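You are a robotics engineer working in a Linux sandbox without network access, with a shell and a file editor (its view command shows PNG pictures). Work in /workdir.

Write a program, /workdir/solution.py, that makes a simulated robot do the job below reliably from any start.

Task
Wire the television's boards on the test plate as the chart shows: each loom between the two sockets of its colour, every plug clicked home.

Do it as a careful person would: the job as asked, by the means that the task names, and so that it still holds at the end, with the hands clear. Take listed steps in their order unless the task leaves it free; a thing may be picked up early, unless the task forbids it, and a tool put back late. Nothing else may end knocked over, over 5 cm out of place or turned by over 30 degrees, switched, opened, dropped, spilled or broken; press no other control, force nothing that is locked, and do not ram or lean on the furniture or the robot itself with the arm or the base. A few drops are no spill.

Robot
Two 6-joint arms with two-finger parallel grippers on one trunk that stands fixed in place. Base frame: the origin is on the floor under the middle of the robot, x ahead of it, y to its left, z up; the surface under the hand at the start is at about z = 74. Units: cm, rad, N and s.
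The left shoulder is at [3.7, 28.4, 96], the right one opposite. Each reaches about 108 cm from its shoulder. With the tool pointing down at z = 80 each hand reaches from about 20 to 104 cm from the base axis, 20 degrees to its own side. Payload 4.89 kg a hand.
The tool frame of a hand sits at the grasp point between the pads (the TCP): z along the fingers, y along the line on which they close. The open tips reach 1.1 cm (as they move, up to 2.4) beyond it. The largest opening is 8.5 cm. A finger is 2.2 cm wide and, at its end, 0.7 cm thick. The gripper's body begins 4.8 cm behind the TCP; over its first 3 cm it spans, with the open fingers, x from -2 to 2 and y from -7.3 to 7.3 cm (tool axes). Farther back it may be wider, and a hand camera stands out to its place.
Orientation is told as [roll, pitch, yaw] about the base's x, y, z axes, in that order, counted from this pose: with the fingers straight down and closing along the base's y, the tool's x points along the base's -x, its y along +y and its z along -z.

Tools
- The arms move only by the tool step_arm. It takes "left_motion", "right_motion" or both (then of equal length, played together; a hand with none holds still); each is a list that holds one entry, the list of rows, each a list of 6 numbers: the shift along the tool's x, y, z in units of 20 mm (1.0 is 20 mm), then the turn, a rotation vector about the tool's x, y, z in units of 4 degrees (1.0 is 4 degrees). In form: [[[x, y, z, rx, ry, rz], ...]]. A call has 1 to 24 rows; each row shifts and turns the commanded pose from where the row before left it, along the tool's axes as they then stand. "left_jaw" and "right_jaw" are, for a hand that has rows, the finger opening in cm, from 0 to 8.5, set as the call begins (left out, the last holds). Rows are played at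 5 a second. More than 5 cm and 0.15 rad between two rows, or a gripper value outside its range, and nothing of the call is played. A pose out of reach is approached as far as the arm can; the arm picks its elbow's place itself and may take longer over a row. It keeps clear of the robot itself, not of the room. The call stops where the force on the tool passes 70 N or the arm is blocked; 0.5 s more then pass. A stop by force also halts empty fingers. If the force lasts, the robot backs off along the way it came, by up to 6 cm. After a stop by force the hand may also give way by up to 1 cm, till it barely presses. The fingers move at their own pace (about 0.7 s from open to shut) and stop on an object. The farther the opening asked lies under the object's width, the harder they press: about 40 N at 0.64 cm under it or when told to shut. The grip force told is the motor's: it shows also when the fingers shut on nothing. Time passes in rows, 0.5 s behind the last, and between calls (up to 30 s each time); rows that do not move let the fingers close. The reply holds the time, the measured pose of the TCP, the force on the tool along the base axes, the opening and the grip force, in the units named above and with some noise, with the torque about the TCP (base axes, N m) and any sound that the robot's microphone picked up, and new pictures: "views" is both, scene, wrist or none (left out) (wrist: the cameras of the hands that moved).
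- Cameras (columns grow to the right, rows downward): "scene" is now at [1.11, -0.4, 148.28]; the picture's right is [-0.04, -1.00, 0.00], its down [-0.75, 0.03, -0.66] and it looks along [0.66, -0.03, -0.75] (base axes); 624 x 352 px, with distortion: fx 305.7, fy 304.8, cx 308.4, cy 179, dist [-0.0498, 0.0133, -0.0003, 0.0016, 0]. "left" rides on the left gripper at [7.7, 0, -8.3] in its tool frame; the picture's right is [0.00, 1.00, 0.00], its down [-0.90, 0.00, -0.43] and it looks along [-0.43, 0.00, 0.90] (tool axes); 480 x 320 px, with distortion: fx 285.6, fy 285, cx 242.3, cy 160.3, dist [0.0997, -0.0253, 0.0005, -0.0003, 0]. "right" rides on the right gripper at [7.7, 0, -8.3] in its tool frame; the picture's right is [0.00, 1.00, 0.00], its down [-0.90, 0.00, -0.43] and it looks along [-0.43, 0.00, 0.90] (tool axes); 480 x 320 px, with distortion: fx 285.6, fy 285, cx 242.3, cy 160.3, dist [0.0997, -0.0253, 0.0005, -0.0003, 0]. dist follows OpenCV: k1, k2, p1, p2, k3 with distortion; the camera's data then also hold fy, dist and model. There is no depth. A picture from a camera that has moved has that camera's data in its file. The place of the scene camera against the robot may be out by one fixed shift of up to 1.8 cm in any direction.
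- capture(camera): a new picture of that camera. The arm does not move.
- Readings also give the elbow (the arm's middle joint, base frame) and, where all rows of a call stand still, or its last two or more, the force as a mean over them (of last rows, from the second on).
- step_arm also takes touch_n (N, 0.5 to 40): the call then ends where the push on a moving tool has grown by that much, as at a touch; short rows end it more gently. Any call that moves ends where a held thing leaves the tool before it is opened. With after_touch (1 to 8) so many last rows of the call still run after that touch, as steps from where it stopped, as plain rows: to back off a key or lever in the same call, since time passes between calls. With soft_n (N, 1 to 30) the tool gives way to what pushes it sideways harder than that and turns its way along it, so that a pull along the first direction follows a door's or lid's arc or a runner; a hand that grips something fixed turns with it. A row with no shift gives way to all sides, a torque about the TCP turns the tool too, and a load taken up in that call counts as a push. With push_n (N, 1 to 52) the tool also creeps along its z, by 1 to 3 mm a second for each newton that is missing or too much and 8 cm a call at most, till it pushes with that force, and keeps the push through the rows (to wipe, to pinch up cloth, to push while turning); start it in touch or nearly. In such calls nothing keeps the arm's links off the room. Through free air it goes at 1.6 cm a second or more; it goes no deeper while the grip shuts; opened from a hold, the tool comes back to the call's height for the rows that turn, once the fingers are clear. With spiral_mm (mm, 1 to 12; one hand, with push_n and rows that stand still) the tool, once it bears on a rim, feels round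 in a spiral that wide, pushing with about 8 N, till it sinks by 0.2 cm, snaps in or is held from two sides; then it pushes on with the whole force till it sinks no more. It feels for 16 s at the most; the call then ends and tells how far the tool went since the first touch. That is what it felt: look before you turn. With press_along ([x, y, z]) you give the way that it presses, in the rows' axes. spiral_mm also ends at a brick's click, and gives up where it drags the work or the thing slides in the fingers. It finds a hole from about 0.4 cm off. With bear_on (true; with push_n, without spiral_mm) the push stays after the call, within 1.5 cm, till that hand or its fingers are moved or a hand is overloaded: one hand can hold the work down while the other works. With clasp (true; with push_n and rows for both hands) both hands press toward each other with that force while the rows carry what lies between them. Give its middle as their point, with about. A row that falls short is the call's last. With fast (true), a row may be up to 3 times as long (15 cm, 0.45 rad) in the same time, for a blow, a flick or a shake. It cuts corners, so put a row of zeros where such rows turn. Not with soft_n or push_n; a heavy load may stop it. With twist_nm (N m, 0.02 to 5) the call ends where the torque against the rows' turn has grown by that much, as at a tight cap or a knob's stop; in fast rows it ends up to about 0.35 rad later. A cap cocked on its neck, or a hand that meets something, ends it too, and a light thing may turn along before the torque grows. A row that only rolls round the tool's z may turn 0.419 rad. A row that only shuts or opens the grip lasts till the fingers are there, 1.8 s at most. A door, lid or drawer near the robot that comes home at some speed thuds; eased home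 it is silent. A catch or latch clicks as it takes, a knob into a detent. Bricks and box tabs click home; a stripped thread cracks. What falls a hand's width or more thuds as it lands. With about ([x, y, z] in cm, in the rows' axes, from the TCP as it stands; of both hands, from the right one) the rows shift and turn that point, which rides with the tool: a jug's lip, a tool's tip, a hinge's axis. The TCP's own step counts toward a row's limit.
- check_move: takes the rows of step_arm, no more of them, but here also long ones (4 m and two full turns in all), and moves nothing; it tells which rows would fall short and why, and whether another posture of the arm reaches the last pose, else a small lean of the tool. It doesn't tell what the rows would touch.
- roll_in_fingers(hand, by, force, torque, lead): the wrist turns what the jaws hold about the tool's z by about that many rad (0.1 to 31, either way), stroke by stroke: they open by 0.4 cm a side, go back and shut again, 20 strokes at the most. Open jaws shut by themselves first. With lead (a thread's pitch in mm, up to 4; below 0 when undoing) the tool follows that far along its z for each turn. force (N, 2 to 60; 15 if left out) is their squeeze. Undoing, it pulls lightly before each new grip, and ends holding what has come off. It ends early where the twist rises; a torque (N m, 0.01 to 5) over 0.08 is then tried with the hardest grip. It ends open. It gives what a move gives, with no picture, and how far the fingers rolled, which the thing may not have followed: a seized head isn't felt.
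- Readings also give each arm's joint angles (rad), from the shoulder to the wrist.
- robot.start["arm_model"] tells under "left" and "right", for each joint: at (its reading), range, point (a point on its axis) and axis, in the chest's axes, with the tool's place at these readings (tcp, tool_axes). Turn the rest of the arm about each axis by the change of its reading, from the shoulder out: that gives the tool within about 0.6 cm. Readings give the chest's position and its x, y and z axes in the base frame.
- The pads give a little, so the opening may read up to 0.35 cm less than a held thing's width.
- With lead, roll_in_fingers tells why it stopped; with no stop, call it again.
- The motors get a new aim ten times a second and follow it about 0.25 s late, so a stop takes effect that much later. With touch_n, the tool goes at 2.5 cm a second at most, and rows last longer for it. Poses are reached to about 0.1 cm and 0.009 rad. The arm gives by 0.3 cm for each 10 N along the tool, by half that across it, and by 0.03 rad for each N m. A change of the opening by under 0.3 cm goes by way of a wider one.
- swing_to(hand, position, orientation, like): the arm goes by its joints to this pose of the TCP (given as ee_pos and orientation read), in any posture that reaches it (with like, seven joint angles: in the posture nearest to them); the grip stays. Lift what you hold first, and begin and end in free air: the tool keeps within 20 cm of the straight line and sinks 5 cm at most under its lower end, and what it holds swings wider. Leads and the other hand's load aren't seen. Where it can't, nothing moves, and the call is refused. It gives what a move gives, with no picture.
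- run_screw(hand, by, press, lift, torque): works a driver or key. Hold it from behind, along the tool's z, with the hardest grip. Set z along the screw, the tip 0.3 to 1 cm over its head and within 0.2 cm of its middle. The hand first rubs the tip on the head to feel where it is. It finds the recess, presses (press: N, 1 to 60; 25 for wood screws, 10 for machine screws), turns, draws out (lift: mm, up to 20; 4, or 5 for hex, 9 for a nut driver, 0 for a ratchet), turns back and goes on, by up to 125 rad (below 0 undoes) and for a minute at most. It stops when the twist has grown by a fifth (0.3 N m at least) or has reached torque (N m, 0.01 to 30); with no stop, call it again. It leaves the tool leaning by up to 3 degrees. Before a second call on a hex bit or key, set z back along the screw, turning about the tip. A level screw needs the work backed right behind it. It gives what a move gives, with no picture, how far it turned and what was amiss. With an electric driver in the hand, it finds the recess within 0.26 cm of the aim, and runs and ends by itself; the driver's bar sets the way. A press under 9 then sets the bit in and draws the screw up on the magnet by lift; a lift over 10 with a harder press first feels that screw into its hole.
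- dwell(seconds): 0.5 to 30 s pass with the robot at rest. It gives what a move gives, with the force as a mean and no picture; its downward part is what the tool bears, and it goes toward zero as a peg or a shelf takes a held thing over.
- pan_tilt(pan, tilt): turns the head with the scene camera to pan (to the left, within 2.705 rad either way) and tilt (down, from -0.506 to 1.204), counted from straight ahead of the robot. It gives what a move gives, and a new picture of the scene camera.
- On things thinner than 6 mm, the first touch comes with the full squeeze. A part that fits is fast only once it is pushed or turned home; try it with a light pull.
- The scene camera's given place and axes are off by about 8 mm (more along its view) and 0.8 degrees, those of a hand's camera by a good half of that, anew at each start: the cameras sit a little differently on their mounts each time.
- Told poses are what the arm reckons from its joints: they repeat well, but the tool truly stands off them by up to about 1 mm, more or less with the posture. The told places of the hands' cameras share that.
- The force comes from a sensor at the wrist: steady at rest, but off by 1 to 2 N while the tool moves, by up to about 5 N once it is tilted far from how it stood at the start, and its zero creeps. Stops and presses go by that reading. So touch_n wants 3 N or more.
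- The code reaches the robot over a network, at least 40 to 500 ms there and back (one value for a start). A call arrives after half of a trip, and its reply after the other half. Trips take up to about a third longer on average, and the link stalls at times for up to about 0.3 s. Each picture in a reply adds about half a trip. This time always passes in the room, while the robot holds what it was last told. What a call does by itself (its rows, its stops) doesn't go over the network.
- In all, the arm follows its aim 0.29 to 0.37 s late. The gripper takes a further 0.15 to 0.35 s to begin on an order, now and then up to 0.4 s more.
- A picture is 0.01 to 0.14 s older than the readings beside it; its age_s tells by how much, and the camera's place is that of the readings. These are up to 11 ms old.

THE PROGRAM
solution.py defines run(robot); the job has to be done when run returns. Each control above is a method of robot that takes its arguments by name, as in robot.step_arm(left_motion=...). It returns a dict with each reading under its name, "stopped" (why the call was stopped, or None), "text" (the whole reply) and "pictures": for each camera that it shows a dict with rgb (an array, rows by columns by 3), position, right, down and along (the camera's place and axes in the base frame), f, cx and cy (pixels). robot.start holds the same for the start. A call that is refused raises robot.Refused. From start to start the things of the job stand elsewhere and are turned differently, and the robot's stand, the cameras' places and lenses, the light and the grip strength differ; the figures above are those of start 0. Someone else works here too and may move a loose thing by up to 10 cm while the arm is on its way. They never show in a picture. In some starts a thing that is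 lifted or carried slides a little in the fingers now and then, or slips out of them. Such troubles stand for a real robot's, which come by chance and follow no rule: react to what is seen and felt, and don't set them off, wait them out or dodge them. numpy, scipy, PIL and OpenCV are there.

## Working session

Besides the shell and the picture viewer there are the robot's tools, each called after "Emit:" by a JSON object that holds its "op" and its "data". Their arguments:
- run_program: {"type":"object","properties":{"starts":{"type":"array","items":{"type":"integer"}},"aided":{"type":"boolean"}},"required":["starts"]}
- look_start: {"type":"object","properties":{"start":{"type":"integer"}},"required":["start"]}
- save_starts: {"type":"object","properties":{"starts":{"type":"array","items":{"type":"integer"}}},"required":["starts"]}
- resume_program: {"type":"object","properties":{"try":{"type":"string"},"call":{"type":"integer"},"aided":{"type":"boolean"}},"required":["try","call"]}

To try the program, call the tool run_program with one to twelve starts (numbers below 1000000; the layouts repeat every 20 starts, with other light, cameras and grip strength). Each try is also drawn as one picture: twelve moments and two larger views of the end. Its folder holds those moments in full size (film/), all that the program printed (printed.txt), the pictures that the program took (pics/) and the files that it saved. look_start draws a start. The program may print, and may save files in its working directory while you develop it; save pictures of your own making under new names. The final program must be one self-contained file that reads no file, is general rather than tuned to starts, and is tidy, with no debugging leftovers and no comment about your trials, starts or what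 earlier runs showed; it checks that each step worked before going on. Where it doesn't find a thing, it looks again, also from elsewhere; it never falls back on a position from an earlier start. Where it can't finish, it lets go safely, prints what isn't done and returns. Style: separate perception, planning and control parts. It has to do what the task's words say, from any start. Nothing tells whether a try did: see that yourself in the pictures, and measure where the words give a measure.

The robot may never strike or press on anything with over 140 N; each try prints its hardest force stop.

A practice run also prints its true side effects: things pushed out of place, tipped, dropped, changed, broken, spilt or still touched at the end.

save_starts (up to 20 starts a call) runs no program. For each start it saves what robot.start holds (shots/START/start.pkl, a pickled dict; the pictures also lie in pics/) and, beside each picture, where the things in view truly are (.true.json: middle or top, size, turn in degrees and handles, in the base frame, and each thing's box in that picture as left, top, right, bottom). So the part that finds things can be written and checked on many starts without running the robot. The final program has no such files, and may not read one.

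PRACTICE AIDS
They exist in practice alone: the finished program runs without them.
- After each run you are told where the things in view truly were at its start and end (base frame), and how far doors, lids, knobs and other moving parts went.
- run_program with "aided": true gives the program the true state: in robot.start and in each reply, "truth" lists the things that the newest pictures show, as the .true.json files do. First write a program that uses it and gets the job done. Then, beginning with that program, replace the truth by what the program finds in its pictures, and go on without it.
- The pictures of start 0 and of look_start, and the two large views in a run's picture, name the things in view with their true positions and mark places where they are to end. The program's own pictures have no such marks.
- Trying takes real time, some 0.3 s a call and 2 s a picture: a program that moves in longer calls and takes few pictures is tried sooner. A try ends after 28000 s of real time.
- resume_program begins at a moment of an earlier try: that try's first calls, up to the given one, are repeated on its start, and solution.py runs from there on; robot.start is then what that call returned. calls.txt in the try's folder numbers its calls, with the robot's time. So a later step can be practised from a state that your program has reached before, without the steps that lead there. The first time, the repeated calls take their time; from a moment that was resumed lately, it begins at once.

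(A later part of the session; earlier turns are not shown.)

Emit:
{"op": "run_program", "data": {"starts": [220,222,223,224,225,226,227,228,229,230,238,239]}}

```text
start 220: the program ran to its end; ended at 500 s after 259 calls; force stops 0; side effects: none; picture: runs/085_start220/film.png
truly, at the start (base frame, cm): red loom middle [61.7, 23.3, 74.3]; red plug middle [61.9, 14.7, 74.5], turned -59.0 degrees; red plug middle [66.3, 16.0, 74.5], turned -121.0 degrees; yellow loom middle [75.0, 21.7, 74.3]; yellow plug middle [74.2, 13.1, 74.5], turned 69.0 degrees; yellow plug middle [78.7, 13.9, 74.5], turned 116.0 degrees; blue loom middle [70.9, -42.6, 74.3]; blue plug middle [68.6, -34.3, 74.5], turned 84.0 degrees; blue plug middle [73.2, -34.3, 74.5], turned 102.0 degrees; green loom middle [60.2, -30.0, 75.0]; green plug middle [53.9, -24.5, 74.5], turned 149.0 degrees; green plug middle [57.7, -21.9, 74.5], turned 164.0 degrees; orange loom middle [86.3, -47.6, 74.3]; orange plug middle [82.0, -40.2, 74.5], turned 26.0 degrees; orange plug middle [86.4, -39.0, 74.5], turned -101.0 degrees
truly, at the end (base frame, cm): red loom middle [66.4, -7.8, 85.3]; red plug middle [66.0, -3.0, 77.2], turned -179.0 degrees; red plug middle [66.0, -11.5, 77.2], turned 179.0 degrees; yellow loom middle [78.2, 1.6, 84.6]; yellow plug middle [74.7, -3.0, 77.2], turned -180.0 degrees; yellow plug middle [82.9, 3.0, 77.3], turned -179.0 degrees; blue loom middle [74.1, -12.0, 84.5]; blue plug middle [78.5, -11.5, 77.3], turned -180.0 degrees; blue plug middle [71.0, -16.5, 77.3], turned 180.0 degrees; green loom middle [72.6, -21.5, 84.7]; green plug middle [66.1, -21.5, 77.3], turned 180.0 degrees; green plug middle [79.0, -20.0, 77.3], turned 180.0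 degrees; orange loom middle [73.4, -28.5, 84.9]; orange plug middle [68.5, -26.8, 77.2], turned -180.0 degrees; orange plug middle [78.0, -27.0, 77.3], turned 180.0 degrees
All five looms are wired.

start 222: the program ran to its end; ended at 621 s after 259 calls; force stops 0; side effects: none; picture: runs/085_start222/film.png
truly, at the start (base frame, cm): red loom middle [53.5, 41.5, 74.3]; red plug middle [55.5, 33.1, 74.5], turned -47.0 degrees; red plug middle [59.5, 35.4, 74.5], turned -109.0 degrees; yellow loom middle [77.6, 41.1, 74.3]; yellow plug middle [73.3, 33.7, 74.5], turned 44.0 degrees; yellow plug middle [77.8, 32.6, 74.5], turned 92.0 degrees; blue loom middle [72.9, -21.6, 74.3]; blue plug middle [71.1, -13.2, 74.5], turned 80.0 degrees; blue plug middle [75.7, -13.4, 74.5], turned 99.0 degrees; green loom middle [52.3, -18.6, 74.3]; green plug middle [51.9, -10.0, 74.5], turned -85.0 degrees; green plug middle [56.4, -11.1, 74.5], turned -117.0 degrees; orange loom middle [85.2, -26.0, 74.3]; orange plug middle [81.7, -18.1, 74.5], turned 20.0 degrees; orange plug middle [86.3, -17.5, 74.5], turned -107.0 degrees
truly, at the end (base frame, cm): red loom middle [66.4, 12.2, 85.3]; red plug middle [66.0, 17.0, 77.3], turned -179.0 degrees; red plug middle [66.0, 8.5, 77.2], turned -179.0 degrees; yellow loom middle [78.2, 21.6, 84.6]; yellow plug middle [74.7, 17.0, 77.3], turned -178.0 degrees; yellow plug middle [82.9, 23.0, 77.3], turned -179.0 degrees; blue loom middle [74.1, 8.1, 84.5]; blue plug middle [78.5, 8.5, 77.3], turned 180.0 degrees; blue plug middle [71.0, 3.5, 77.3], turned -179.0 degrees; green loom middle [72.9, -2.3, 84.6]; green plug middle [66.0, -1.5, 77.2], turned 179.0 degrees; green plug middle [79.0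, 0.0, 77.3], turned 178.0 degrees; orange loom middle [73.5, -8.6, 84.9]; orange plug middle [68.5, -6.8, 77.3], turned 180.0 degrees; orange plug middle [78.0, -7.0, 77.3], turned -179.0 degrees
All five looms are wired.

start 223: the program ran to its end; ended at 567 s after 303 calls; force stops 0; side effects: none; picture: runs/085_start223/film.png
truly, at the start (base frame, cm): red loom middle [58.5, 35.0, 74.3]; red plug middle [55.3, 27.0, 74.5], turned -82.0 degrees; red plug middle [59.8, 26.5, 74.5], turned -145.0 degrees; yellow loom middle [76.2, 41.4, 74.3]; yellow plug middle [72.5, 33.7, 74.5], turned 48.0 degrees; yellow plug middle [77.0, 32.9, 74.5], turned 96.0 degrees; blue loom middle [68.7, -27.5, 74.3]; blue plug middle [66.0, -19.4, 74.5], turned 86.0 degrees; blue plug middle [70.6, -19.1, 74.5], turned 105.0 degrees; green loom middle [55.1, -15.6, 74.3]; green plug middle [51.7, -7.8, 74.5], turned -63.0 degrees; green plug middle [56.3, -7.1, 74.5], turned -95.0 degrees; orange loom middle [92.4, -29.6, 74.3]; orange plug middle [86.7, -23.2, 74.5], turned 37.0 degrees; orange plug middle [90.8, -21.2, 74.5], turned -90.0 degrees; screen cloth middle [85.9, 57.8, 75.3], its own corners [[74.1, 47.4, 74.1], [95.2, 47.4, 74.1], [96.9, 67.1, 74.4], [75.1, 67.6, 74.2]], 43% lying open
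truly, at the end (base frame, cm): red loom middle [66.2, 7.3, 85.4]; red plug middle [66.0, 12.0, 77.3], turned -179.0 degrees; red plug middle [66.0, 3.5, 77.2], turned -180.0 degrees; yellow loom middle [78.2, 16.5, 84.6]; yellow plug middle [74.7, 12.0, 77.2], turned -180.0 degrees; yellow plug middle [82.9, 18.0, 77.3], turned -180.0 degrees; blue loom middle [74.0, 3.0, 84.5]; blue plug middle [78.5, 3.5, 77.3], turned -180.0 degrees; blue plug middle [71.0, -1.5, 77.3], turned -179.0 degrees; green loom middle [72.9, -7.3, 84.6]; green plug middle [66.0, -6.5, 77.3], turned 179.0 degrees; green plug middle [79.0, -5.0, 77.2], turned 178.0 degrees; orange loom middle [73.5, -13.6, 84.8]; orange plug middle [68.5, -11.8, 77.2], turned -179.0 degrees; orange plug middle [78.0, -12.0, 77.3], turned 180.0 degrees
All five looms are wired.

start 224: the program ran to its end; ended at 571 s after 260 calls; force stops 0; side effects: none; picture: runs/085_start224/film.png
truly, at the start (base frame, cm): red loom middle [50.8, 38.1, 74.3]; red plug middle [50.4, 29.5, 74.5], turned -63.0 degrees; red plug middle [54.9, 30.5, 74.5], turned -126.0 degrees; yellow loom middle [68.3, 35.6, 74.3]; yellow plug middle [67.2, 27.1, 74.5], turned 66.0 degrees; yellow plug middle [71.7, 27.7, 74.5], turned 114.0 degrees; blue loom middle [63.1, -30.2, 74.3]; blue plug middle [60.8, -21.9, 74.5], turned 83.0 degrees; blue plug middle [65.4, -22.0, 74.5], turned 102.0 degrees; green loom middle [45.6, -27.0, 74.3]; green plug middle [44.3, -18.5, 74.5], turned -79.0 degrees; green plug middle [48.9, -19.1, 74.5], turned -111.0 degrees; orange loom middle [72.3, -29.9, 74.3]; orange plug middle [71.0, -21.4, 74.5], turned 5.0 degrees; orange plug middle [75.6, -22.0, 74.5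], turned -122.0 degrees; wiring chart middle [88.7, 9.1, 87.3], turned -94.0 degrees
truly, at the end (base frame, cm): red loom middle [56.2, 7.2, 85.4]; red plug middle [56.0, 12.0, 77.3], turned -179.0 degrees; red plug middle [56.0, 3.5, 77.2], turned -179.0 degrees; yellow loom middle [68.1, 16.5, 84.6]; yellow plug middle [64.7, 12.0, 77.2], turned -179.0 degrees; yellow plug middle [72.9, 18.0, 77.3], turned -180.0 degrees; blue loom middle [64.0, 3.1, 84.5]; blue plug middle [68.5, 3.5, 77.3], turned -180.0 degrees; blue plug middle [61.0, -1.5, 77.2], turned -179.0 degrees; green loom middle [62.9, -7.3, 84.6]; green plug middle [56.0, -6.5, 77.3], turned 180.0 degrees; green plug middle [69.0, -5.0, 77.2], turned -180.0 degrees; orange loom middle [63.5, -13.7, 84.8]; orange plug middle [58.5, -11.8, 77.2], turned 179.0 degrees; orange plug middle [68.0, -12.0, 77.3], turned 179.0 degrees; screen cloth middle [75.9, 57.8, 75.3], its own corners [[64.1, 47.4, 74.1], [85.2, 47.4, 74.1], [86.9, 67.1, 74.4], [65.1, 67.6, 74.2]], 43% lying open
All five looms are wired.

start 225: the program ran to its end; ended at 495 s after 260 calls; force stops 0; side effects: none; picture: runs/085_start225/film.png
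truly, at the start (base frame, cm): red loom middle [54.1, 38.7, 74.3]; red plug middle [50.5, 30.9, 74.5], turned -85.0 degrees; red plug middle [55.0, 30.2, 74.5], turned -148.0 degrees; yellow loom middle [62.1, 34.5, 74.3]; yellow plug middle [59.1, 26.5, 74.5], turned 53.0 degrees; yellow plug middle [63.7, 26.1, 74.5], turned 101.0 degrees; blue loom middle [61.9, -29.6, 74.3]; blue plug middle [60.3, -21.2, 74.5], turned 79.0 degrees; blue plug middle [64.9, -21.5, 74.5], turned 97.0 degrees; green loom middle [47.3, -23.6, 74.3]; green plug middle [40.5, -18.4, 74.5], turned -35.0 degrees; green plug middle [44.1, -15.6, 74.5], turned -66.0 degrees; orange loom middle [75.7, -26.3, 74.3]; orange plug middle [73.6, -18.0, 74.5], turned 9.0 degrees; orange plug middle [78.2, -18.1, 74.5], turned -118.0 degrees; wiring chart middle [89.0, 10.8, 87.3], turned -88.0 degrees
truly, at the end (base frame, cm): red loom middle [56.2, 7.3, 85.4]; red plug middle [56.0, 12.0, 77.3], turned 180.0 degrees; red plug middle [56.0, 3.5, 77.3], turned -180.0 degrees; yellow loom middle [68.3, 16.5, 84.6]; yellow plug middle [64.7, 12.0, 77.3], turned -178.0 degrees; yellow plug middle [72.9, 18.0, 77.2], turned -180.0 degrees; blue loom middle [63.9, 2.9, 84.5]; blue plug middle [68.4, 3.5, 77.3], turned -180.0 degrees; blue plug middle [61.0, -1.5, 77.2], turned 180.0 degrees; green loom middle [63.0, -7.2, 84.7]; green plug middle [56.1, -6.5, 77.3], turned 180.0 degrees; green plug middle [69.0, -5.0, 77.3], turned 180.0 degrees; orange loom middle [63.5, -13.6, 84.9]; orange plug middle [58.5, -11.8, 77.2], turned -180.0 degrees; orange plug middle [68.0, -12.0, 77.3], turned -179.0 degrees; screen cloth middle [75.9, 57.8, 75.3], its own corners [[64.1, 47.4, 74.1], [85.2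, 47.4, 74.1], [86.9, 67.1, 74.4], [65.1, 67.6, 74.2]], 43% lying open
All five looms are wired.

start 226: the program ran to its end; ended at 587 s after 294 calls; force stops 0; side effects: none; picture: runs/085_start226/film.png
truly, at the start (base frame, cm): red loom middle [53.0, 30.4, 74.3]; red plug middle [51.0, 22.0, 74.5], turned -74.0 degrees; red plug middle [55.6, 22.2, 74.5], turned -136.0 degrees; yellow loom middle [77.3, 32.1, 74.3]; yellow plug middle [72.4, 25.0, 74.5], turned 39.0 degrees; yellow plug middle [76.8, 23.5, 74.5], turned 87.0 degrees; blue loom middle [66.6, -31.9, 74.3]; blue plug middle [64.4, -23.6, 74.5], turned 82.0 degrees; blue plug middle [69.0, -23.6, 74.5], turned 101.0 degrees; green loom middle [49.0, -25.6, 74.3]; green plug middle [48.6, -17.0, 74.5], turned -85.0 degrees; green plug middle [53.1, -18.0, 74.5], turned -117.0 degrees; orange loom middle [83.0, -34.5, 74.3]; orange plug middle [80.5, -26.3, 74.5], turned 12.0 degrees; orange plug middle [85.2, -26.2, 74.5], turned -115.0 degrees
truly, at the end (base frame, cm): red loom middle [61.2, 2.2, 85.4]; red plug middle [61.0, 7.0, 77.3], turned -180.0 degrees; red plug middle [61.0, -1.5, 77.3], turned 179.0 degrees; yellow loom middle [73.2, 11.5, 84.6]; yellow plug middle [69.7, 7.0, 77.2], turned -180.0 degrees; yellow plug middle [77.8, 13.0, 77.3], turned 179.0 degrees; blue loom middle [69.1, -1.9, 84.4]; blue plug middle [73.5, -1.5, 77.3], turned 180.0 degrees; blue plug middle [66.0, -6.5, 77.2], turned -179.0 degrees; green loom middle [67.9, -12.3, 84.6]; green plug middle [61.0, -11.5, 77.3], turned 180.0 degrees; green plug middle [74.0, -10.0, 77.2], turned 178.0 degrees; orange loom middle [68.6, -18.6, 84.8]; orange plug middle [63.5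, -16.8, 77.2], turned 179.0 degrees; orange plug middle [73.0, -17.0, 77.2], turned 178.0 degrees
All five looms are wired.

start 227: the program ran to its end; ended at 574 s after 300 calls; force stops 0; side effects: none; picture: runs/085_start227/film.png
truly, at the start (base frame, cm): red loom middle [62.4, 31.9, 74.3]; red plug middle [61.9, 23.4, 74.5], turned -63.0 degrees; red plug middle [66.4, 24.4, 74.5], turned -126.0 degrees; yellow loom middle [80.8, 31.2, 74.3]; yellow plug middle [76.4, 23.9, 74.5], turned 43.0 degrees; yellow plug middle [80.8, 22.6, 74.5], turned 91.0 degrees; blue loom middle [80.0, -35.5, 74.3]; blue plug middle [75.3, -28.4, 74.5], turned 102.0 degrees; blue plug middle [79.6, -26.9, 74.5], turned 120.0 degrees; green loom middle [63.5, -21.9, 74.3]; green plug middle [57.5, -15.8, 74.5], turned -43.0 degrees; green plug middle [61.5, -13.6, 74.5], turned -75.0 degrees; orange loom middle [91.9, -33.6, 74.3]; orange plug middle [92.6, -25.0, 74.5], turned -9.0 degrees; orange plug middle [96.9, -26.6, 74.5], turned -136.0 degrees
truly, at the end (base frame, cm): red loom middle [71.1, 2.3, 85.4]; red plug middle [71.0, 7.0, 77.2], turned -180.0 degrees; red plug middle [70.9, -1.5, 77.3], turned 179.0 degrees; yellow loom middle [83.3, 11.5, 84.6]; yellow plug middle [79.7, 7.0, 77.2], turned -180.0 degrees; yellow plug middle [87.9, 13.0, 77.2], turned -178.0 degrees; blue loom middle [79.2, -2.2, 84.6]; blue plug middle [83.5, -1.5, 77.2], turned -179.0 degrees; blue plug middle [76.0, -6.5, 77.3], turned -180.0 degrees; green loom middle [77.9, -12.2, 84.6]; green plug middle [71.0, -11.5, 77.2], turned 179.0 degrees; green plug middle [84.0, -10.0, 77.2], turned 179.0 degrees; orange loom middle [78.6, -18.5, 84.9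]; orange plug middle [73.5, -16.8, 77.2], turned 178.0 degrees; orange plug middle [83.0, -17.0, 77.2], turned 180.0 degrees
All five looms are wired.

start 228: the program ran to its end; ended at 575 s after 306 calls; force stops 0; side effects: none; picture: runs/085_start228/film.png
truly, at the start (base frame, cm): red loom middle [41.2, 37.2, 74.3]; red plug middle [42.2, 28.6, 74.5], turned -53.0 degrees; red plug middle [46.5, 30.4, 74.5], turned -116.0 degrees; yellow loom middle [68.8, 37.4, 74.3]; yellow plug middle [63.3, 30.8, 74.5], turned 34.0 degrees; yellow plug middle [67.5, 28.9, 74.5], turned 82.0 degrees; blue loom middle [57.3, -29.9, 74.3]; blue plug middle [57.1, -21.3, 74.5], turned 69.0 degrees; blue plug middle [61.5, -22.5, 74.5], turned 88.0 degrees; green loom middle [34.6, -22.2, 74.3]; green plug middle [36.5, -13.8, 74.5], turned -99.0 degrees; green plug middle [40.5, -16.0, 74.5], turned -131.0 degrees; orange loom middle [70.9, -28.4, 74.3]; orange plug middle [66.5, -21.0, 74.5], turned 27.0 degrees; orange plug middle [70.9, -19.8, 74.5], turned -100.0 degrees; wiring chart middle [85.1, 14.2, 87.3], turned -96.0 degrees
truly, at the end (base frame, cm): red loom middle [51.5, 7.2, 85.3]; red plug middle [51.0, 12.0, 77.2], turned -179.0 degrees; red plug middle [51.0, 3.5, 77.2], turned 179.0 degrees; yellow loom middle [63.3, 16.4, 84.6]; yellow plug middle [59.7, 12.0, 77.2], turned -179.0 degrees; yellow plug middle [67.9, 18.0, 77.3], turned 180.0 degrees; blue loom middle [59.2, 3.1, 84.4]; blue plug middle [63.5, 3.5, 77.2], turned -179.0 degrees; blue plug middle [56.0, -1.5, 77.3], turned -179.0 degrees; green loom middle [57.9, -7.3, 84.6]; green plug middle [51.0, -6.5, 77.2], turned 179.0 degrees; green plug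 middle [64.0, -5.0, 77.2], turned 178.0 degrees; orange loom middle [58.5, -13.6, 84.9]; orange plug middle [53.5, -11.8, 77.3], turned 179.0 degrees; orange plug middle [63.0, -12.0, 77.3], turned 180.0 degrees; screen cloth middle [70.9, 57.8, 75.3], its own corners [[59.1, 47.4, 74.1], [80.2, 47.4, 74.1], [81.9, 67.1, 74.4], [60.1, 67.6, 74.2]], 43% lying open
All five looms are wired.

start 229: the program ran to its end; ended at 578 s after 294 calls; force stops 0; side effects: none; picture: runs/085_start229/film.png
truly, at the start (base frame, cm): red loom middle [52.3, 23.1, 74.3]; red plug middle [45.3, 18.2, 74.5], turned -116.0 degrees; red plug middle [48.8, 15.2, 74.5], turned -178.0 degrees; yellow loom middle [65.1, 27.8, 74.3]; yellow plug middle [65.2, 19.2, 74.5], turned 74.0 degrees; yellow plug middle [69.6, 20.5, 74.5], turned 122.0 degrees; blue loom middle [66.8, -38.2, 74.3]; blue plug middle [62.6, -30.8, 74.5], turned 98.0 degrees; blue plug middle [67.0, -29.6, 74.5], turned 116.0 degrees; green loom middle [48.3, -36.9, 74.3]; green plug middle [49.1, -28.4, 74.5], turned -92.0 degrees; green plug middle [53.4, -30.0, 74.5], turned -124.0 degrees; orange loom middle [78.8, -37.0, 74.3]; orange plug middle [76.3, -28.8, 74.5], turned 13.0 degrees; orange plug middle [80.9, -28.6, 74.5], turned -114.0 degrees; screen cloth middle [75.9, 47.8, 75.3], its own corners [[64.1, 37.4, 74.1], [85.2, 37.4, 74.1], [86.9, 57.1, 74.4], [65.1, 57.6, 74.2]], 43% lying open
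truly, at the end (base frame, cm): red loom middle [56.2, -2.7, 85.4]; red plug middle [56.0, 2.0, 77.3], turned -179.0 degrees; red plug middle [56.0, -6.5, 77.2], turned -179.0 degrees; yellow loom middle [68.2, 6.7, 84.5]; yellow plug middle [64.7, 2.0, 77.3], turned -179.0 degrees; yellow plug middle [72.9, 8.0, 77.2], turned -180.0 degrees; blue loom middle [64.3, -7.1, 84.5]; blue plug middle [68.5, -6.5, 77.2], turned 180.0 degrees; blue plug middle [61.0, -11.5, 77.3], turned 180.0 degrees; green loom middle [62.9, -17.3, 84.6]; green plug middle [56.0, -16.5, 77.3], turned 180.0 degrees; green plug middle [69.0, -15.0, 77.3], turned 180.0 degrees; orange loom middle [63.5, -23.6, 84.8]; orange plug middle [58.5, -21.8, 77.2], turned -179.0 degrees; orange plug middle [68.0, -22.0, 77.3], turned 179.0 degrees; screen cloth middle [75.9, 47.8, 75.3], its own corners [[64.1, 37.4, 74.1], [85.2, 37.4, 74.1], [86.9, 57.1, 74.4], [65.1, 57.6, 74.2]], 43% lying open
All five looms are wired.

start 230: the program ran to its end; ended at 521 s after 259 calls; force stops 0; side effects: none; picture: runs/085_start230/film.png
truly, at the start (base frame, cm): red loom middle [44.7, 17.5, 74.3]; red plug middle [47.1, 9.2, 74.5], turned -44.0 degrees; red plug middle [51.0, 11.6, 74.5], turned -107.0 degrees; yellow loom middle [86.9, 29.9, 74.3]; yellow plug middle [83.3, 22.1, 74.5], turned 49.0 degrees; yellow plug middle [87.8, 21.3, 74.5], turned 97.0 degrees; blue loom middle [67.2, -34.2, 74.3]; blue plug middle [66.6, -25.6, 74.5], turned 72.0 degrees; blue plug middle [71.1, -26.5, 74.5], turned 91.0 degrees; green loom middle [48.1, -27.8, 74.3]; green plug middle [50.2, -19.5, 74.5], turned -101.0 degrees; green plug middle [54.2, -21.8, 74.5], turned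 -133.0 degrees; orange loom middle [74.3, -33.1, 74.3]; orange plug middle [76.2, -24.8, 74.5], turned -17.0 degrees; orange plug middle [80.3, -26.9, 74.5], turned -144.0 degrees; wiring chart middle [95.6, -8.5, 87.3], turned -83.0 degrees
truly, at the end (base frame, cm): red loom middle [61.6, 2.3, 85.3]; red plug middle [61.0, 7.0, 77.2], turned -180.0 degrees; red plug middle [61.0, -1.5, 77.2], turned -179.0 degrees; yellow loom middle [73.5, 11.1, 84.7]; yellow plug middle [69.7, 7.0, 77.2], turned -179.0 degrees; yellow plug middle [77.9, 13.0, 77.2], turned 180.0 degrees; blue loom middle [69.2, -1.8, 84.4]; blue plug middle [73.5, -1.5, 77.2], turned -179.0 degrees; blue plug middle [66.0, -6.5, 77.2], turned -179.0 degrees; green loom middle [68.0, -12.3, 84.6]; green plug middle [61.0, -11.5, 77.3], turned 179.0 degrees; green plug middle [74.0, -10.0, 77.2], turned 180.0 degrees; orange loom middle [68.6, -18.6, 84.8]; orange plug middle [63.5, -16.8, 77.2], turned 179.0 degrees; orange plug middle [73.0, -17.0, 77.2], turned 179.0 degrees
All five looms are wired.

start 238: the program ran to its end; ended at 692 s after 332 calls; force stops 0; side effects: none; picture: runs/085_start238/film.png
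truly, at the start (base frame, cm): red loom middle [57.3, 38.0, 74.3]; red plug middle [53.5, 30.3, 74.5], turned 65.0 degrees; red plug middle [57.2, 29.8, 74.5], turned -58.0 degrees; yellow loom middle [67.6, 36.1, 74.3]; yellow plug middle [69.6, 28.2, 74.5], turned -79.0 degrees; yellow plug middle [74.0, 29.7, 74.5], turned 129.0 degrees; blue loom middle [70.5, -32.4, 74.4]; blue plug middle [70.1, -23.9, 74.6], turned 76.0 degrees; blue plug middle [73.0, -24.5, 74.5], turned 76.0 degrees; green loom middle [64.8, -28.6, 74.5]; green plug middle [58.0, -22.9, 74.5], turned 54.0 degrees; green plug middle [62.1, -20.8, 74.5], turned 34.0 degrees; orange loom middle [84.1, -26.7, 74.3]; orange plug middle [78.0, -20.7, 74.5], turned 41.0 degrees; orange plug middle [81.9, -18.4, 74.5], turned -86.0 degrees
truly, at the end (base frame, cm): red loom middle [61.4, 7.2, 85.4]; red plug middle [61.0, 12.0, 77.3], turned -179.0 degrees; red plug middle [61.0, 3.5, 77.2], turned 180.0 degrees; yellow loom middle [73.2, 16.6, 84.5]; yellow plug middle [69.7, 12.0, 77.2], turned -180.0 degrees; yellow plug middle [77.9, 18.0, 77.3], turned -180.0 degrees; blue loom middle [69.7, 2.7, 84.7]; blue plug middle [73.6, 3.5, 77.3], turned 180.0 degrees; blue plug middle [66.0, -1.5, 77.2], turned 180.0 degrees; green loom middle [67.9, -7.2, 84.6]; green plug middle [61.0, -6.5, 77.2], turned 179.0 degrees; green plug middle [74.0, -5.0, 77.2], turned 179.0 degrees; orange loom middle [68.5, -13.5, 84.9]; orange plug middle [63.5, -11.8, 77.2], turned 179.0 degrees; orange plug middle [73.0, -12.0, 77.3], turned 179.0 degrees
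All five looms are wired.

start 239: the program ran to its end; ended at 633 s after 293 calls; force stops 0; side effects: none; picture: runs/085_start239/film.png
truly, at the start (base frame, cm): red loom middle [58.8, 42.5, 74.3]; red plug middle [53.1, 36.1, 74.5], turned -102.0 degrees; red plug middle [57.2, 34.1, 74.5], turned -165.0 degrees; yellow loom middle [72.0, 44.7, 74.3]; yellow plug middle [66.2, 38.4, 74.5], turned 32.0 degrees; yellow plug middle [70.3, 36.3, 74.5], turned 80.0 degrees; blue loom middle [64.9, -25.0, 74.3]; blue plug middle [63.0, -16.6, 74.5], turned 81.0 degrees; blue plug middle [67.6, -16.9, 74.5], turned 99.0 degrees; green loom middle [52.9, -22.1, 74.3]; green plug middle [47.5, -15.5, 74.5], turned -47.0 degrees; green plug middle [51.7, -13.6, 74.5], turned -79.0 degrees; orange loom middle [86.8, -18.7, 74.3]; orange plug middle [82.2, -11.5, 74.5], turned 28.0 degrees; orange plug middle [86.6, -10.2, 74.5], turned -99.0 degrees; wiring chart middle [87.9, 17.4, 87.3], turned -93.0 degrees
truly, at the end (base frame, cm): red loom middle [56.2, 12.3, 85.4]; red plug middle [56.0, 17.0, 77.3], turned -180.0 degrees; red plug middle [56.0, 8.5, 77.3], turned -179.0 degrees; yellow loom middle [68.3, 21.4, 84.7]; yellow plug middle [64.7, 17.0, 77.2], turned -177.0 degrees; yellow plug middle [72.9, 23.0, 77.3], turned -179.0 degrees; blue loom middle [64.2, 8.0, 84.5]; blue plug middle [68.5, 8.5, 77.2], turned 180.0 degrees; blue plug middle [61.0, 3.5, 77.2], turned -180.0 degrees; green loom middle [62.9, -2.2, 84.7]; green plug middle [56.0, -1.5, 77.3], turned 180.0 degrees; green plug middle [69.0, 0.0, 77.3], turned -179.0 degrees; orange loom middle [63.5, -8.6, 84.9]; orange plug middle [58.5, -6.8, 77.2],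 turned 180.0 degrees; orange plug middle [68.0, -7.0, 77.3], turned -179.0 degrees; screen cloth middle [75.9, 62.8, 75.3], its own corners [[64.1, 52.4, 74.1], [85.2, 52.4, 74.1], [86.9, 72.1, 74.4], [65.1, 72.6, 74.2]], 43% lying open
All five looms are wired.
```

```bash
cd /workdir && cmp solution.py final_v10.py && echo same && wc solution.py && ls runs | tail -3 && ls runs/085 && ls runs/085/* | head -40
```

```text
same
 1909 11876 97171 solution.py
085_start230
085_start238
085_start239ls: cannot access 'runs/085': No such file or directory
```

```bash
cd /workdir && sed -n 1,420p solution.py
```

```text
"""Wire the television's boards: five looms, ten plugs, each clicked into a socket of its colour.

The plugs lie flat and the sockets face up, so a plug is taken by its narrow sides with the
hand leaning over its lead, turned tongue-down and pressed home.  The loom's other plug is
stood on its tongue on the way, and is then fetched from there.

Parts: the workpieces' shapes, PERCEPTION, PLANNING, CONTROL, THE JOB.  Units: cm, rad, N.
"""
import contextlib
import functools
import itertools
import math
from dataclasses import dataclass, replace

import cv2
import numpy as np
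from scipy.optimize import least_squares
from scipy.spatial import cKDTree
from scipy.spatial.transform import Rotation

X, Y, Z = np.eye(3)
HANDS = ("left", "right")
TABLE_Z = 74.0

# The test plate in its own frame: origin on the table under its middle, axes as on the chart.
PLATE_HALF = (11.8, 19.0)
PLATE_TOP, BOARD_Z = 0.5, 1.45
GREEN_BOARDS = ((-11.0, -0.6, -18.3, 2.1), (1.3, 7.0, -4.5, 3.4), (0.9, 9.9, -18.5, -13.7))
BROWN_BOARDS = ((-11.0, 4.9, 4.8, 18.2), (1.8, 7.1, -12.1, -6.1))
# The plate itself and what stands on it, as x from, x to, y from, y to, top.
PLATE_PARTS = (
    (-PLATE_HALF[0], PLATE_HALF[0], -PLATE_HALF[1], PLATE_HALF[1], PLATE_TOP),
    *((*board, BOARD_Z) for board in GREEN_BOARDS + BROWN_BOARDS),
    (8.1, 10.5, -4.2, 18.2, BOARD_Z), (8.9, 10.0, -2.0, 9.2, 1.8),              # backlight strip, its lamps
    (-3.0, -1.0, -13.2, -9.9, 2.25), (-8.3, -6.0, -6.6, -4.3, 1.6),             # tuner can, processor
    (1.6, 3.9, 13.0, 17.0, 3.2), (-4.1, -0.8, 12.9, 16.4, 3.5),                 # heat sink, transformer
    (-8.2, -6.2, 14.5, 16.5, 3.9), (-8.3, -7.3, 12.5, 13.5, 2.6), (-3.7, -2.7, 8.6, 11.1, 2.6),  # capacitors
    (7.6, 11.2, -12.7, -6.1, 2.1), (7.9, 9.2, -18.2, -14.4, 2.4),               # loudspeaker, keys
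)
# Middles of the socket mouths.  The looms are wired in this order.
SOCKETS = {
    "blue": ((5.0, -0.5, 2.67), (-2.5, -5.5, 2.67)),
    "green": ((5.5, -9.0, 2.67), (-7.5, -10.5, 2.67)),
    "orange": ((4.5, -16.0, 2.67), (-5.0, -15.8, 2.67)),
    "yellow": ((9.4, 14.0, 2.67), (1.2, 8.0, 2.67)),
    "red": ((-7.5, 8.0, 2.67), (-7.5, -0.5, 2.67)),
}
SOCKET_HALF_THICK, SOCKET_WALL = 0.7, 0.2

# The chart leans back from its foot.
CHART_HALF_WIDTH, CHART_LENGTH, CHART_LEAN = 21.0, 29.7, math.radians(25)
CLOTH_COLOUR = "orange"

# A plug in its own frame: x out of its broad face, y across its width, z towards the tongue.
PLUG_WIDTH = {"orange": 2.1, "green": 1.5, "blue": 2.8, "yellow": 1.8, "red": 2.4}
PLUG_HALF_THICK = 0.5
PLUG_BACK, PLUG_FRONT, PLUG_TIP = -1.35, 0.65, 1.35
LEAD_RADIUS, LEAD_LENGTH = 0.2, 26.0


def unit(v):
    v = np.asarray(v, float)
    return v / np.linalg.norm(v)


def turn(rotvec):
    return Rotation.from_rotvec(rotvec).as_matrix()


def rotvec_of(matrix):
    return Rotation.from_matrix(matrix).as_rotvec()


@dataclass(frozen=True)
class Pose:
    """A frame: its origin p and the matrix R whose columns are its axes."""
    p: np.ndarray
    R: np.ndarray

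    def __matmul__(self, other):
        return Pose(self.p + self.R @ other.p, self.R @ other.R)

    def inverse(self):
        return Pose(-self.R.T @ self.p, self.R.T)

    def apply(self, points):
        return np.asarray(points, float) @ self.R.T + self.p

    def local(self, points):
        return (np.asarray(points, float) - self.p) @ self.R

    def shifted(self, by):
        return Pose(self.p + by, self.R)

    def nudged(self, twist):
        """Shifted by twist[:3] and turned by twist[3:], both in its own axes."""
        return self @ Pose(np.asarray(twist[:3], float), turn(twist[3:]))

    def towards(self, other, share):
        spin = turn(share * rotvec_of(self.R.T @ other.R))
        return Pose(self.p + share * (other.p - self.p), self.R @ spin)

    def gap(self, other):
        """Distance and angle to another pose."""
        return (float(np.linalg.norm(other.p - self.p)),
                float(np.linalg.norm(rotvec_of(self.R.T @ other.R))))

    def near(self, other, distance, angle):
        return bool(np.all(np.less(self.gap(other), (distance, angle))))


# =============================================================================================
# PERCEPTION
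# =============================================================================================

class View:
    """A picture with its camera; `mount` corrects the camera's told place, in its own axes."""

    def __init__(self, picture, mount=None):
        self.rgb = np.asarray(picture["rgb"], np.float32)
        axes = np.column_stack([picture["right"], picture["down"], picture["along"]])
        self.told = Pose(np.asarray(picture["position"], float), Rotation.from_matrix(axes).as_matrix())
        self.pose = self.told if mount is None else self.told.nudged(mount)
        self.focal = np.array([picture["f"], picture.get("fy", picture["f"])], float)
        self.centre = np.array([picture["cx"], picture["cy"]], float)
        self.dist = np.asarray(picture.get("dist", np.zeros(5)), float)
        self.size = np.array(self.rgb.shape[1::-1])
        self.cues = {}

    def project(self, points, pose=None):
        """Pixels of base-frame points; those behind or far beside the lens land off the picture."""
        q = (pose or self.pose).local(points)
        depth = np.maximum(q[..., 2], 1e-3)
        x, y = q[..., 0] / depth, q[..., 1] / depth
        r2 = np.minimum(x * x + y * y, 1.6)
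        k1, k2, p1, p2, k3 = self.dist
        gain = 1 + r2 * (k1 + r2 * (k2 + r2 * k3))
        x, y = np.clip(x, -3, 3), np.clip(y, -3, 3)
        u = x * gain + 2 * p1 * x * y + p2 * (r2 + 2 * x * x)
        v = y * gain + p1 * (r2 + 2 * y * y) + 2 * p2 * x * y
        return np.stack([u, v], -1) * self.focal + self.centre

    def rays(self, pixels):
        """Base-frame directions of the rays through pixels, scaled to a depth of one."""
        lens = np.array([[self.focal[0], 0, self.centre[0]], [0, self.focal[1], self.centre[1]], [0, 0, 1]])
        flat = cv2.undistortPoints(np.asarray(pixels, float).reshape(-1, 1, 2), lens, self.dist)[:, 0]
        return np.column_stack([flat, np.ones(len(flat))]) @ self.pose.R.T

    def shows(self, pixels, margin=0):
        return np.all((pixels >= margin) & (pixels <= self.size - 1 - margin), axis=-1)

    def scale_at(self, point):
        """Pixels per cm at a point."""
        return self.focal[0] / max(self.pose.local(point)[2], 1.0)


def sample(image, pixels):
    """Bilinear readings of an image at an array of pixels; zero off the picture."""
    shape = pixels.shape[:-1]
    flat = pixels.reshape(-1, 2).astype(np.float32)
    count = len(flat)
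    flat = np.concatenate([flat, np.zeros((-count % 1024, 2), np.float32)]).reshape(-1, 1024, 2)
    out = cv2.remap(image, flat, None, cv2.INTER_LINEAR, borderMode=cv2.BORDER_CONSTANT)
    return out.reshape((-1,) + image.shape[2:])[:count].reshape(shape + image.shape[2:])


def level_grid(frame, xs, ys, z=0.0):
    gx, gy = np.meshgrid(xs, ys, indexing="ij")
    return frame.apply(np.stack([gx, gy, np.full_like(gx, z)], -1))


def step_up(x):
    return 0.5 + 0.5 * np.tanh(x)


def colourness(rgb, colour):
    """How strongly pixels lean towards a loom's colour; about zero for white, grey and black."""
    r, g, b = rgb[..., 0], rgb[..., 1], rgb[..., 2]
    return {"red": r - g, "orange": r - b, "yellow": (r + g) / 2 - b,
            "green": g - (r + b) / 2, "blue": b - r}[colour]


def plate_pose(x, y, yaw, z=TABLE_Z):
    return Pose(np.array([x, y, z]), turn(yaw * Z))


def beside_plate(plate, points, margin=0):
    return np.any(abs(plate.local(points)[..., :2]) > np.add(PLATE_HALF, margin), axis=-1)


def find_plate(view):
    """Rough pose of the plate, from the pattern of its green and brown boards; or None."""
    cell = 0.4
    xs, ys = np.arange(25, 125, cell), np.arange(-70, 70, cell)
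    top = sample(view.rgb, view.project(level_grid(plate_pose(0, 0, 0), xs, ys, BOARD_Z)))
    r, g, b = np.moveaxis(top / (top.sum(-1, keepdims=True) + 40), -1, 0)
    seen = np.dstack([np.clip(g - np.maximum(r, b), 0, 0.08), np.clip(r - g - 0.03, 0, 0.08)])
    reach = np.arange(-26, 26.01, cell)
    best = (0.55, None)
    for yaw in np.radians(np.arange(-24, 25, 2)):
        at = level_grid(plate_pose(0, 0, -yaw), reach[22:-22], reach)
        pattern = np.zeros(at.shape[:2] + (2,), np.float32)
        for layer, boards in enumerate((GREEN_BOARDS, BROWN_BOARDS)):
            for x0, x1, y0, y1 in boards:
                pattern[(at[..., 0] > x0) & (at[..., 0] < x1) & (at[..., 1] > y0) & (at[..., 1] < y1), layer] = 1
        match = cv2.matchTemplate(seen.astype(np.float32), pattern, cv2.TM_CCOEFF_NORMED)
        i, j = np.unravel_index(np.argmax(match), match.shape)
        if match[i, j] > best[0]:
            best = (match[i, j], plate_pose(xs[i] - reach[22], ys[j] - reach[0], yaw))
    return best[1]


def find_chart(view, plate):
    """The middle of the chart's foot as a pose in the plate's frame, or None."""
    cell = 0.3
    xs, ys = np.arange(9, 36, cell), np.arange(-52, 52, cell)
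    pale = sample(cv2.GaussianBlur(view.rgb, (0, 0), 0.6).min(-1), view.project(level_grid(plate, xs, ys)))
    seen = step_up((pale / (np.percentile(pale, 92) + 1) - 0.75) / 0.08).astype(np.float32)
    deep, wide = np.arange(-6, 9, cell), np.arange(-27, 27, cell)
    best = (0.35, None)
    for yaw in np.radians(np.arange(-14, 15, 1)):
        x, y, _ = np.moveaxis(level_grid(plate_pose(0, 0, -yaw), deep, wide), -1, 0)
        sheet = (x > 0) & (x < 3) & (abs(y) < CHART_HALF_WIDTH)
        round_it = (x > -1.2) & (x < 3) & (abs(y) < CHART_HALF_WIDTH + 4) & ~sheet
        pattern = (sheet / sheet.sum() - round_it / round_it.sum()).astype(np.float32)
        match = cv2.matchTemplate(np.pad(seen, ((20, 0), (0, 0))), pattern, cv2.TM_CCORR)
        i, j = np.unravel_index(np.argmax(match), match.shape)
        if match[i, j] > best[0]:
            best = (match[i, j], plate_pose(xs[0] + (i - 20) * cell - deep[0], ys[j] - wide[0], yaw, 0.0))
    return best[1]


def behind_chart(view, foot, points):
    """Which points the chart, whose drawn looms look much like real ones, hides from a view."""
    sheet = foot.nudged([0, 0, 0, 0, CHART_LEAN, 0])
    eye, points = sheet.local(view.pose.p), sheet.local(points)
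    share = eye[0] / np.minimum(eye[0] - points[:, 0], -1e-6)
    _, aside, up = (eye + share[:, None] * (points - eye)).T
    return (0 < share) & (share < 1) & (abs(aside) < CHART_HALF_WIDTH) & (up < CHART_LENGTH)


def mouth_match(view, plate, colour, mouth, reach, cell):
    """Likeness to a socket's top (a coloured frame round a grey mouth) for shifts up to `reach`."""
    half_x, half_y = 0.40, PLUG_WIDTH[colour] / 2 - 0.07
    nx, ny, n = round((half_x + 0.2) / cell), round((half_y + 0.19) / cell), round(reach / cell)
    gx, gy = np.meshgrid(np.arange(-nx, nx + 1) * cell, np.arange(-ny, ny + 1) * cell, indexing="ij")
    soft = 0.9 / view.scale_at(plate.apply(mouth))
    pattern = -(1 + np.tanh((half_x - abs(gx)) / soft)) * (1 + np.tanh((half_y - abs(gy)) / soft))
    points = level_grid(plate, mouth[0] + np.arange(-nx - n, nx + n + 1) * cell,
                        mouth[1] + np.arange(-ny - n, ny + n + 1) * cell, mouth[2])
    seen = sample(colourness(view.rgb, colour), view.project(points))
    seen = np.maximum(seen, 0).astype(np.float32)
    pattern = (pattern - pattern.mean()).astype(np.float32)
    depth = cv2.matchTemplate(seen, pattern, cv2.TM_CCORR) / np.sum(pattern ** 2) * 4
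    return cv2.matchTemplate(seen, pattern, cv2.TM_CCOEFF_NORMED) * np.clip(depth / 20, 0, 1)


def all_sockets():
    return [(colour, k, np.array(mouth)) for colour, pair in SOCKETS.items() for k, mouth in enumerate(pair)]


def align_plate(view, plate, reach=4.0):
    """The plate shifted and turned to where its sockets show in a view from above."""
    cell = 0.1
    maps = [(mouth, cv2.dilate(np.maximum(mouth_match(view, plate, colour, mouth, reach + 1.5, cell), 0) ** 3,
                               np.ones((5, 5))))
            for colour, _, mouth in all_sockets()]
    n, rim = round(reach / cell), round(1.5 / cell)
    best = (-1, None)
    for yaw in np.radians(np.arange(-4, 4.1, 0.5)):
        total = 0
        for mouth, match in maps:
            i, j = rim + np.round((turn(yaw * Z) @ mouth - mouth)[:2] / cell).astype(int)
            total = total + match[i:i + 2 * n + 1, j:j + 2 * n + 1]
        total = cv2.blur(total, (3, 3))
        i, j = np.unravel_index(np.argmax(total), total.shape)
        if total[i, j] > best[0]:
            best = (total[i, j], plate.nudged([(i - n) * cell, (j - n) * cell, 0, 0, 0, yaw]))
    return best[1]


def spot_mouths(view, plate, reach, wanted=None):
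    """{(colour, index): pixel} of the empty socket mouths seen within `reach` of their places."""
    cell, found = 0.03, {}
    for colour, k, mouth in all_sockets():
        centre = plate.apply(mouth)
        scale = view.scale_at(centre)
        if (wanted is not None and (colour, k) not in wanted) or unit(view.pose.p - centre)[2] < 0.4:
            continue
        if not view.shows(view.project(centre), scale * (PLUG_WIDTH[colour] / 2 + 0.4)):
            continue
        match = mouth_match(view, plate, colour, mouth, reach, cell)
        i, j = np.unravel_index(np.argmax(match), match.shape)
        if match[i, j] < 0.75 or min(i, j) == 0 or max(i, j) == len(match) - 1:
            continue
        peak = [k0 + 0.5 * (a - c) / min(a - 2 * b + c, -1e-9)
                for k0, (a, b, c) in ((i, match[i - 1:i + 2, j]), (j, match[i, j - 1:j + 2]))]
        shift = (np.array(peak) - len(match) // 2) * cell
        found[colour, k] = view.project(plate.apply(mouth + np.append(shift, 0)))
    return found


class Survey:
    """The plate's pose and the hand cameras' true mounts, fitted to all sightings of sockets."""

    def __init__(self, plate):
        self.plate = plate
        self.mount = {hand: np.zeros(6) for hand in HANDS}
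        self.sightings = []

    def add(self, hand, view, mouths):
        if len(mouths) >= 2:
            places = np.array([SOCKETS[colour][k] for colour, k in mouths])
            self.sightings.append((hand, view, places, np.array(list(mouths.values()))))

    def count(self, hand):
        return sum(1 for sighting in self.sightings if sighting[0] == hand)

    def solve(self):
        """Refit; each view may stand a little off its told pose, as the arm does."""
        def misfit(x):
            plate = plate_pose(*x[:4])
            mounts = dict(zip(HANDS, x[4:16].reshape(2, 6)))
            out = [[(x[3] - TABLE_Z) / 0.15], x[4:16] / np.tile([0.5] * 3 + [0.01] * 3, 2) * 0.5]
            for (hand, view, places, pixels), slack in zip(self.sightings, x[16:].reshape(-1, 3)):
                camera = view.told.nudged(mounts[hand]).shifted(slack)
                out += [(view.project(plate.apply(places), camera) - pixels).ravel() / 0.4, slack / 0.05]
            return np.concatenate(out)

        first = np.concatenate([self.plate.p[:2], [rotvec_of(self.plate.R)[2], self.plate.p[2]],
                                *self.mount.values(), np.zeros(3 * len(self.sightings))])
        x = least_squares(misfit, first, loss="soft_l1", x_scale="jac").x
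        self.plate = plate_pose(*x[:4])
        self.mount = dict(zip(HANDS, x[4:16].reshape(2, 6)))


# Hue (degrees), its tolerance and the least saturation of each loom's plastic.
LOOM_TINT = {"orange": (21.5, 7, 0.52), "green": (141, 30, 0.33), "blue": (220, 10, 0.47),
             "yellow": (52, 12, 0.46), "red": (2, 10, 0.48)}


def plastic_likeness(rgb, colour):
    """How like a loom's plastic each pixel is.  Bright ones may be paler, or have a channel cut off."""
    own_hue, tolerance, least = LOOM_TINT[colour]
    _, saturation, value = np.moveaxis(cv2.cvtColor(rgb, cv2.COLOR_RGB2HSV), -1, 0)
    cut_off = rgb * step_up((rgb - 0.96) / 0.015)
    hues = np.array([cv2.cvtColor(rgb + lost * cut_off, cv2.COLOR_RGB2HSV)[..., 0] for lost in (0, 0.2, 0.4)])
    off_hue = abs((hues - own_hue + 180) % 360 - 180).min(0)
    least = least - 0.35 * np.maximum(value - 0.72, 0)
    return step_up(3 - 3 * off_hue / tolerance) * step_up((saturation - least) / 0.08) * step_up(value * 20 - 3)


def cues(view, colour):
    """Two images: how like body, tongue and boot each pixel is, and the picture smoothed."""
    if colour not in view.cues:
        smooth = cv2.GaussianBlur(view.rgb, (0, 0), 0.6) / 255
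        _, saturation, value = np.moveaxis(cv2.cvtColor(smooth, cv2.COLOR_RGB2HSV), -1, 0)
        body = plastic_likeness(smooth, colour)
        tongue = step_up((0.27 - saturation) / 0.1) * np.clip(value / 0.7, 0, 1)
        boot = step_up((0.38 - value) / 0.1) * (1 - body * 0.7)
        view.cues[colour] = (np.dstack([body, tongue, boot]).astype(np.float32), np.sqrt(smooth))
    return view.cues[colour]


def clear_of_cloth(views, plate, colour, points):
    """The points that are not by the cloth: a patch of a loom's colour that is far too big for a plug."""
    grid = level_grid(plate, np.arange(-45, 45, 0.5), np.arange(-80, 80, 0.5), 1.0)
    for view in views if colour == CLOTH_COLOUR else ():
        seen = cv2.blur(sample(cues(view, colour)[0][..., 0], view.project(grid)), (3, 3))
        patches = (seen > 0.4) & beside_plate(plate, grid, 3)
        cloth = grid[cv2.erode(patches.astype(np.uint8), np.ones((9, 9))) > 0]
        if len(cloth):
            points = points[cKDTree(cloth[:, :2]).query(points[:, :2])[0] > 8]
    return points


def box_outline(low, high, counts, beyond=-9.0):
    """Points on a box's edges: place, way of the edge, the two faces' normals, length stood for."""
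    rows = []
    for k, count in enumerate(counts):
        i, j = (k + 1) % 3, (k + 2) % 3
        for si, sj, n in itertools.product((-1, 1), (-1, 1), range(count)):
            point = (low + high) / 2
            point[i] += si * (high[i] - low[i]) / 2
            point[j] += sj * (high[j] - low[j]) / 2
            point[k] = low[k] + (n + 0.5) / count * (high[k] - low[k])
            if point[2] > beyond + 0.01:
                rows.append((point, np.eye(3)[k], si * np.eye(3)[i], sj * np.eye(3)[j], (high - low)[k] / count))
    return [np.array(column, np.float32) for column in zip(*rows)]


def box_skin(low, high, counts):
    """Points on a box's four long faces: place, normal, area stood for."""
    rows = []
    for k, sign in itertools.product((0, 1), (-1, 1)):
        i = 1 - k
        for m, n in itertools.product(range(counts[i]), range(counts[2])):
            point = (low + high) / 2
            point[k] += sign * (high[k] - low[k]) / 2
            point[i] = low[i] + (m + 0.5) / counts[i] * (high[i] - low[i])
            point[2] = low[2] + (n + 0.5) / counts[2] * (high[2] - low[2])
            rows.append((point, sign * np.eye(3)[k], (high - low)[[i, 2]].prod() / counts[i] / counts[2]))
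    return [np.array(column, np.float32) for column in zip(*rows)]


def edge_kinds(to_eye, first, second):
    """For edges between faces with these normals: whether each is on the outline, and how well it shows as a crease."""
    facing = [(to_eye * normal).sum(-1) / np.linalg.norm(to_eye, axis=-1) for normal in (first, second)]
    return (facing[0] > 0) ^ (facing[1] > 0), np.clip(4 * np.minimum(*facing) - 0.6, 0, 1)


def distinct_fits(fits):
    """The best of (pose, score) pairs at each place, the best first."""
    kept = []
    for pose, score in sorted(fits, key=lambda fit: -fit[1]):
        if all(np.linalg.norm(pose.p - other.p) > 1.3 for other, _ in kept):
            kept.append((pose, score))
    return kept
```

```bash
cd /workdir && ls -d runs/085* && ls runs/085_start220 && ls runs/085_start220/film
```

```text
runs/085_start220
runs/085_start222
runs/085_start223
runs/085_start224
runs/085_start225
runs/085_start226
runs/085_start227
runs/085_start228
runs/085_start229
runs/085_start230
runs/085_start238
runs/085_start239
calls.txt
film
film.png
pics
printed.txt
solution.py
00_0s.png
01_21s.png
02_49s.png
03_69s.png
04_97s.png
05_129s.png
06_169s.png
07_216s.png
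08_278s.png
09_335s.png
10_421s.png
11_500s.png
```

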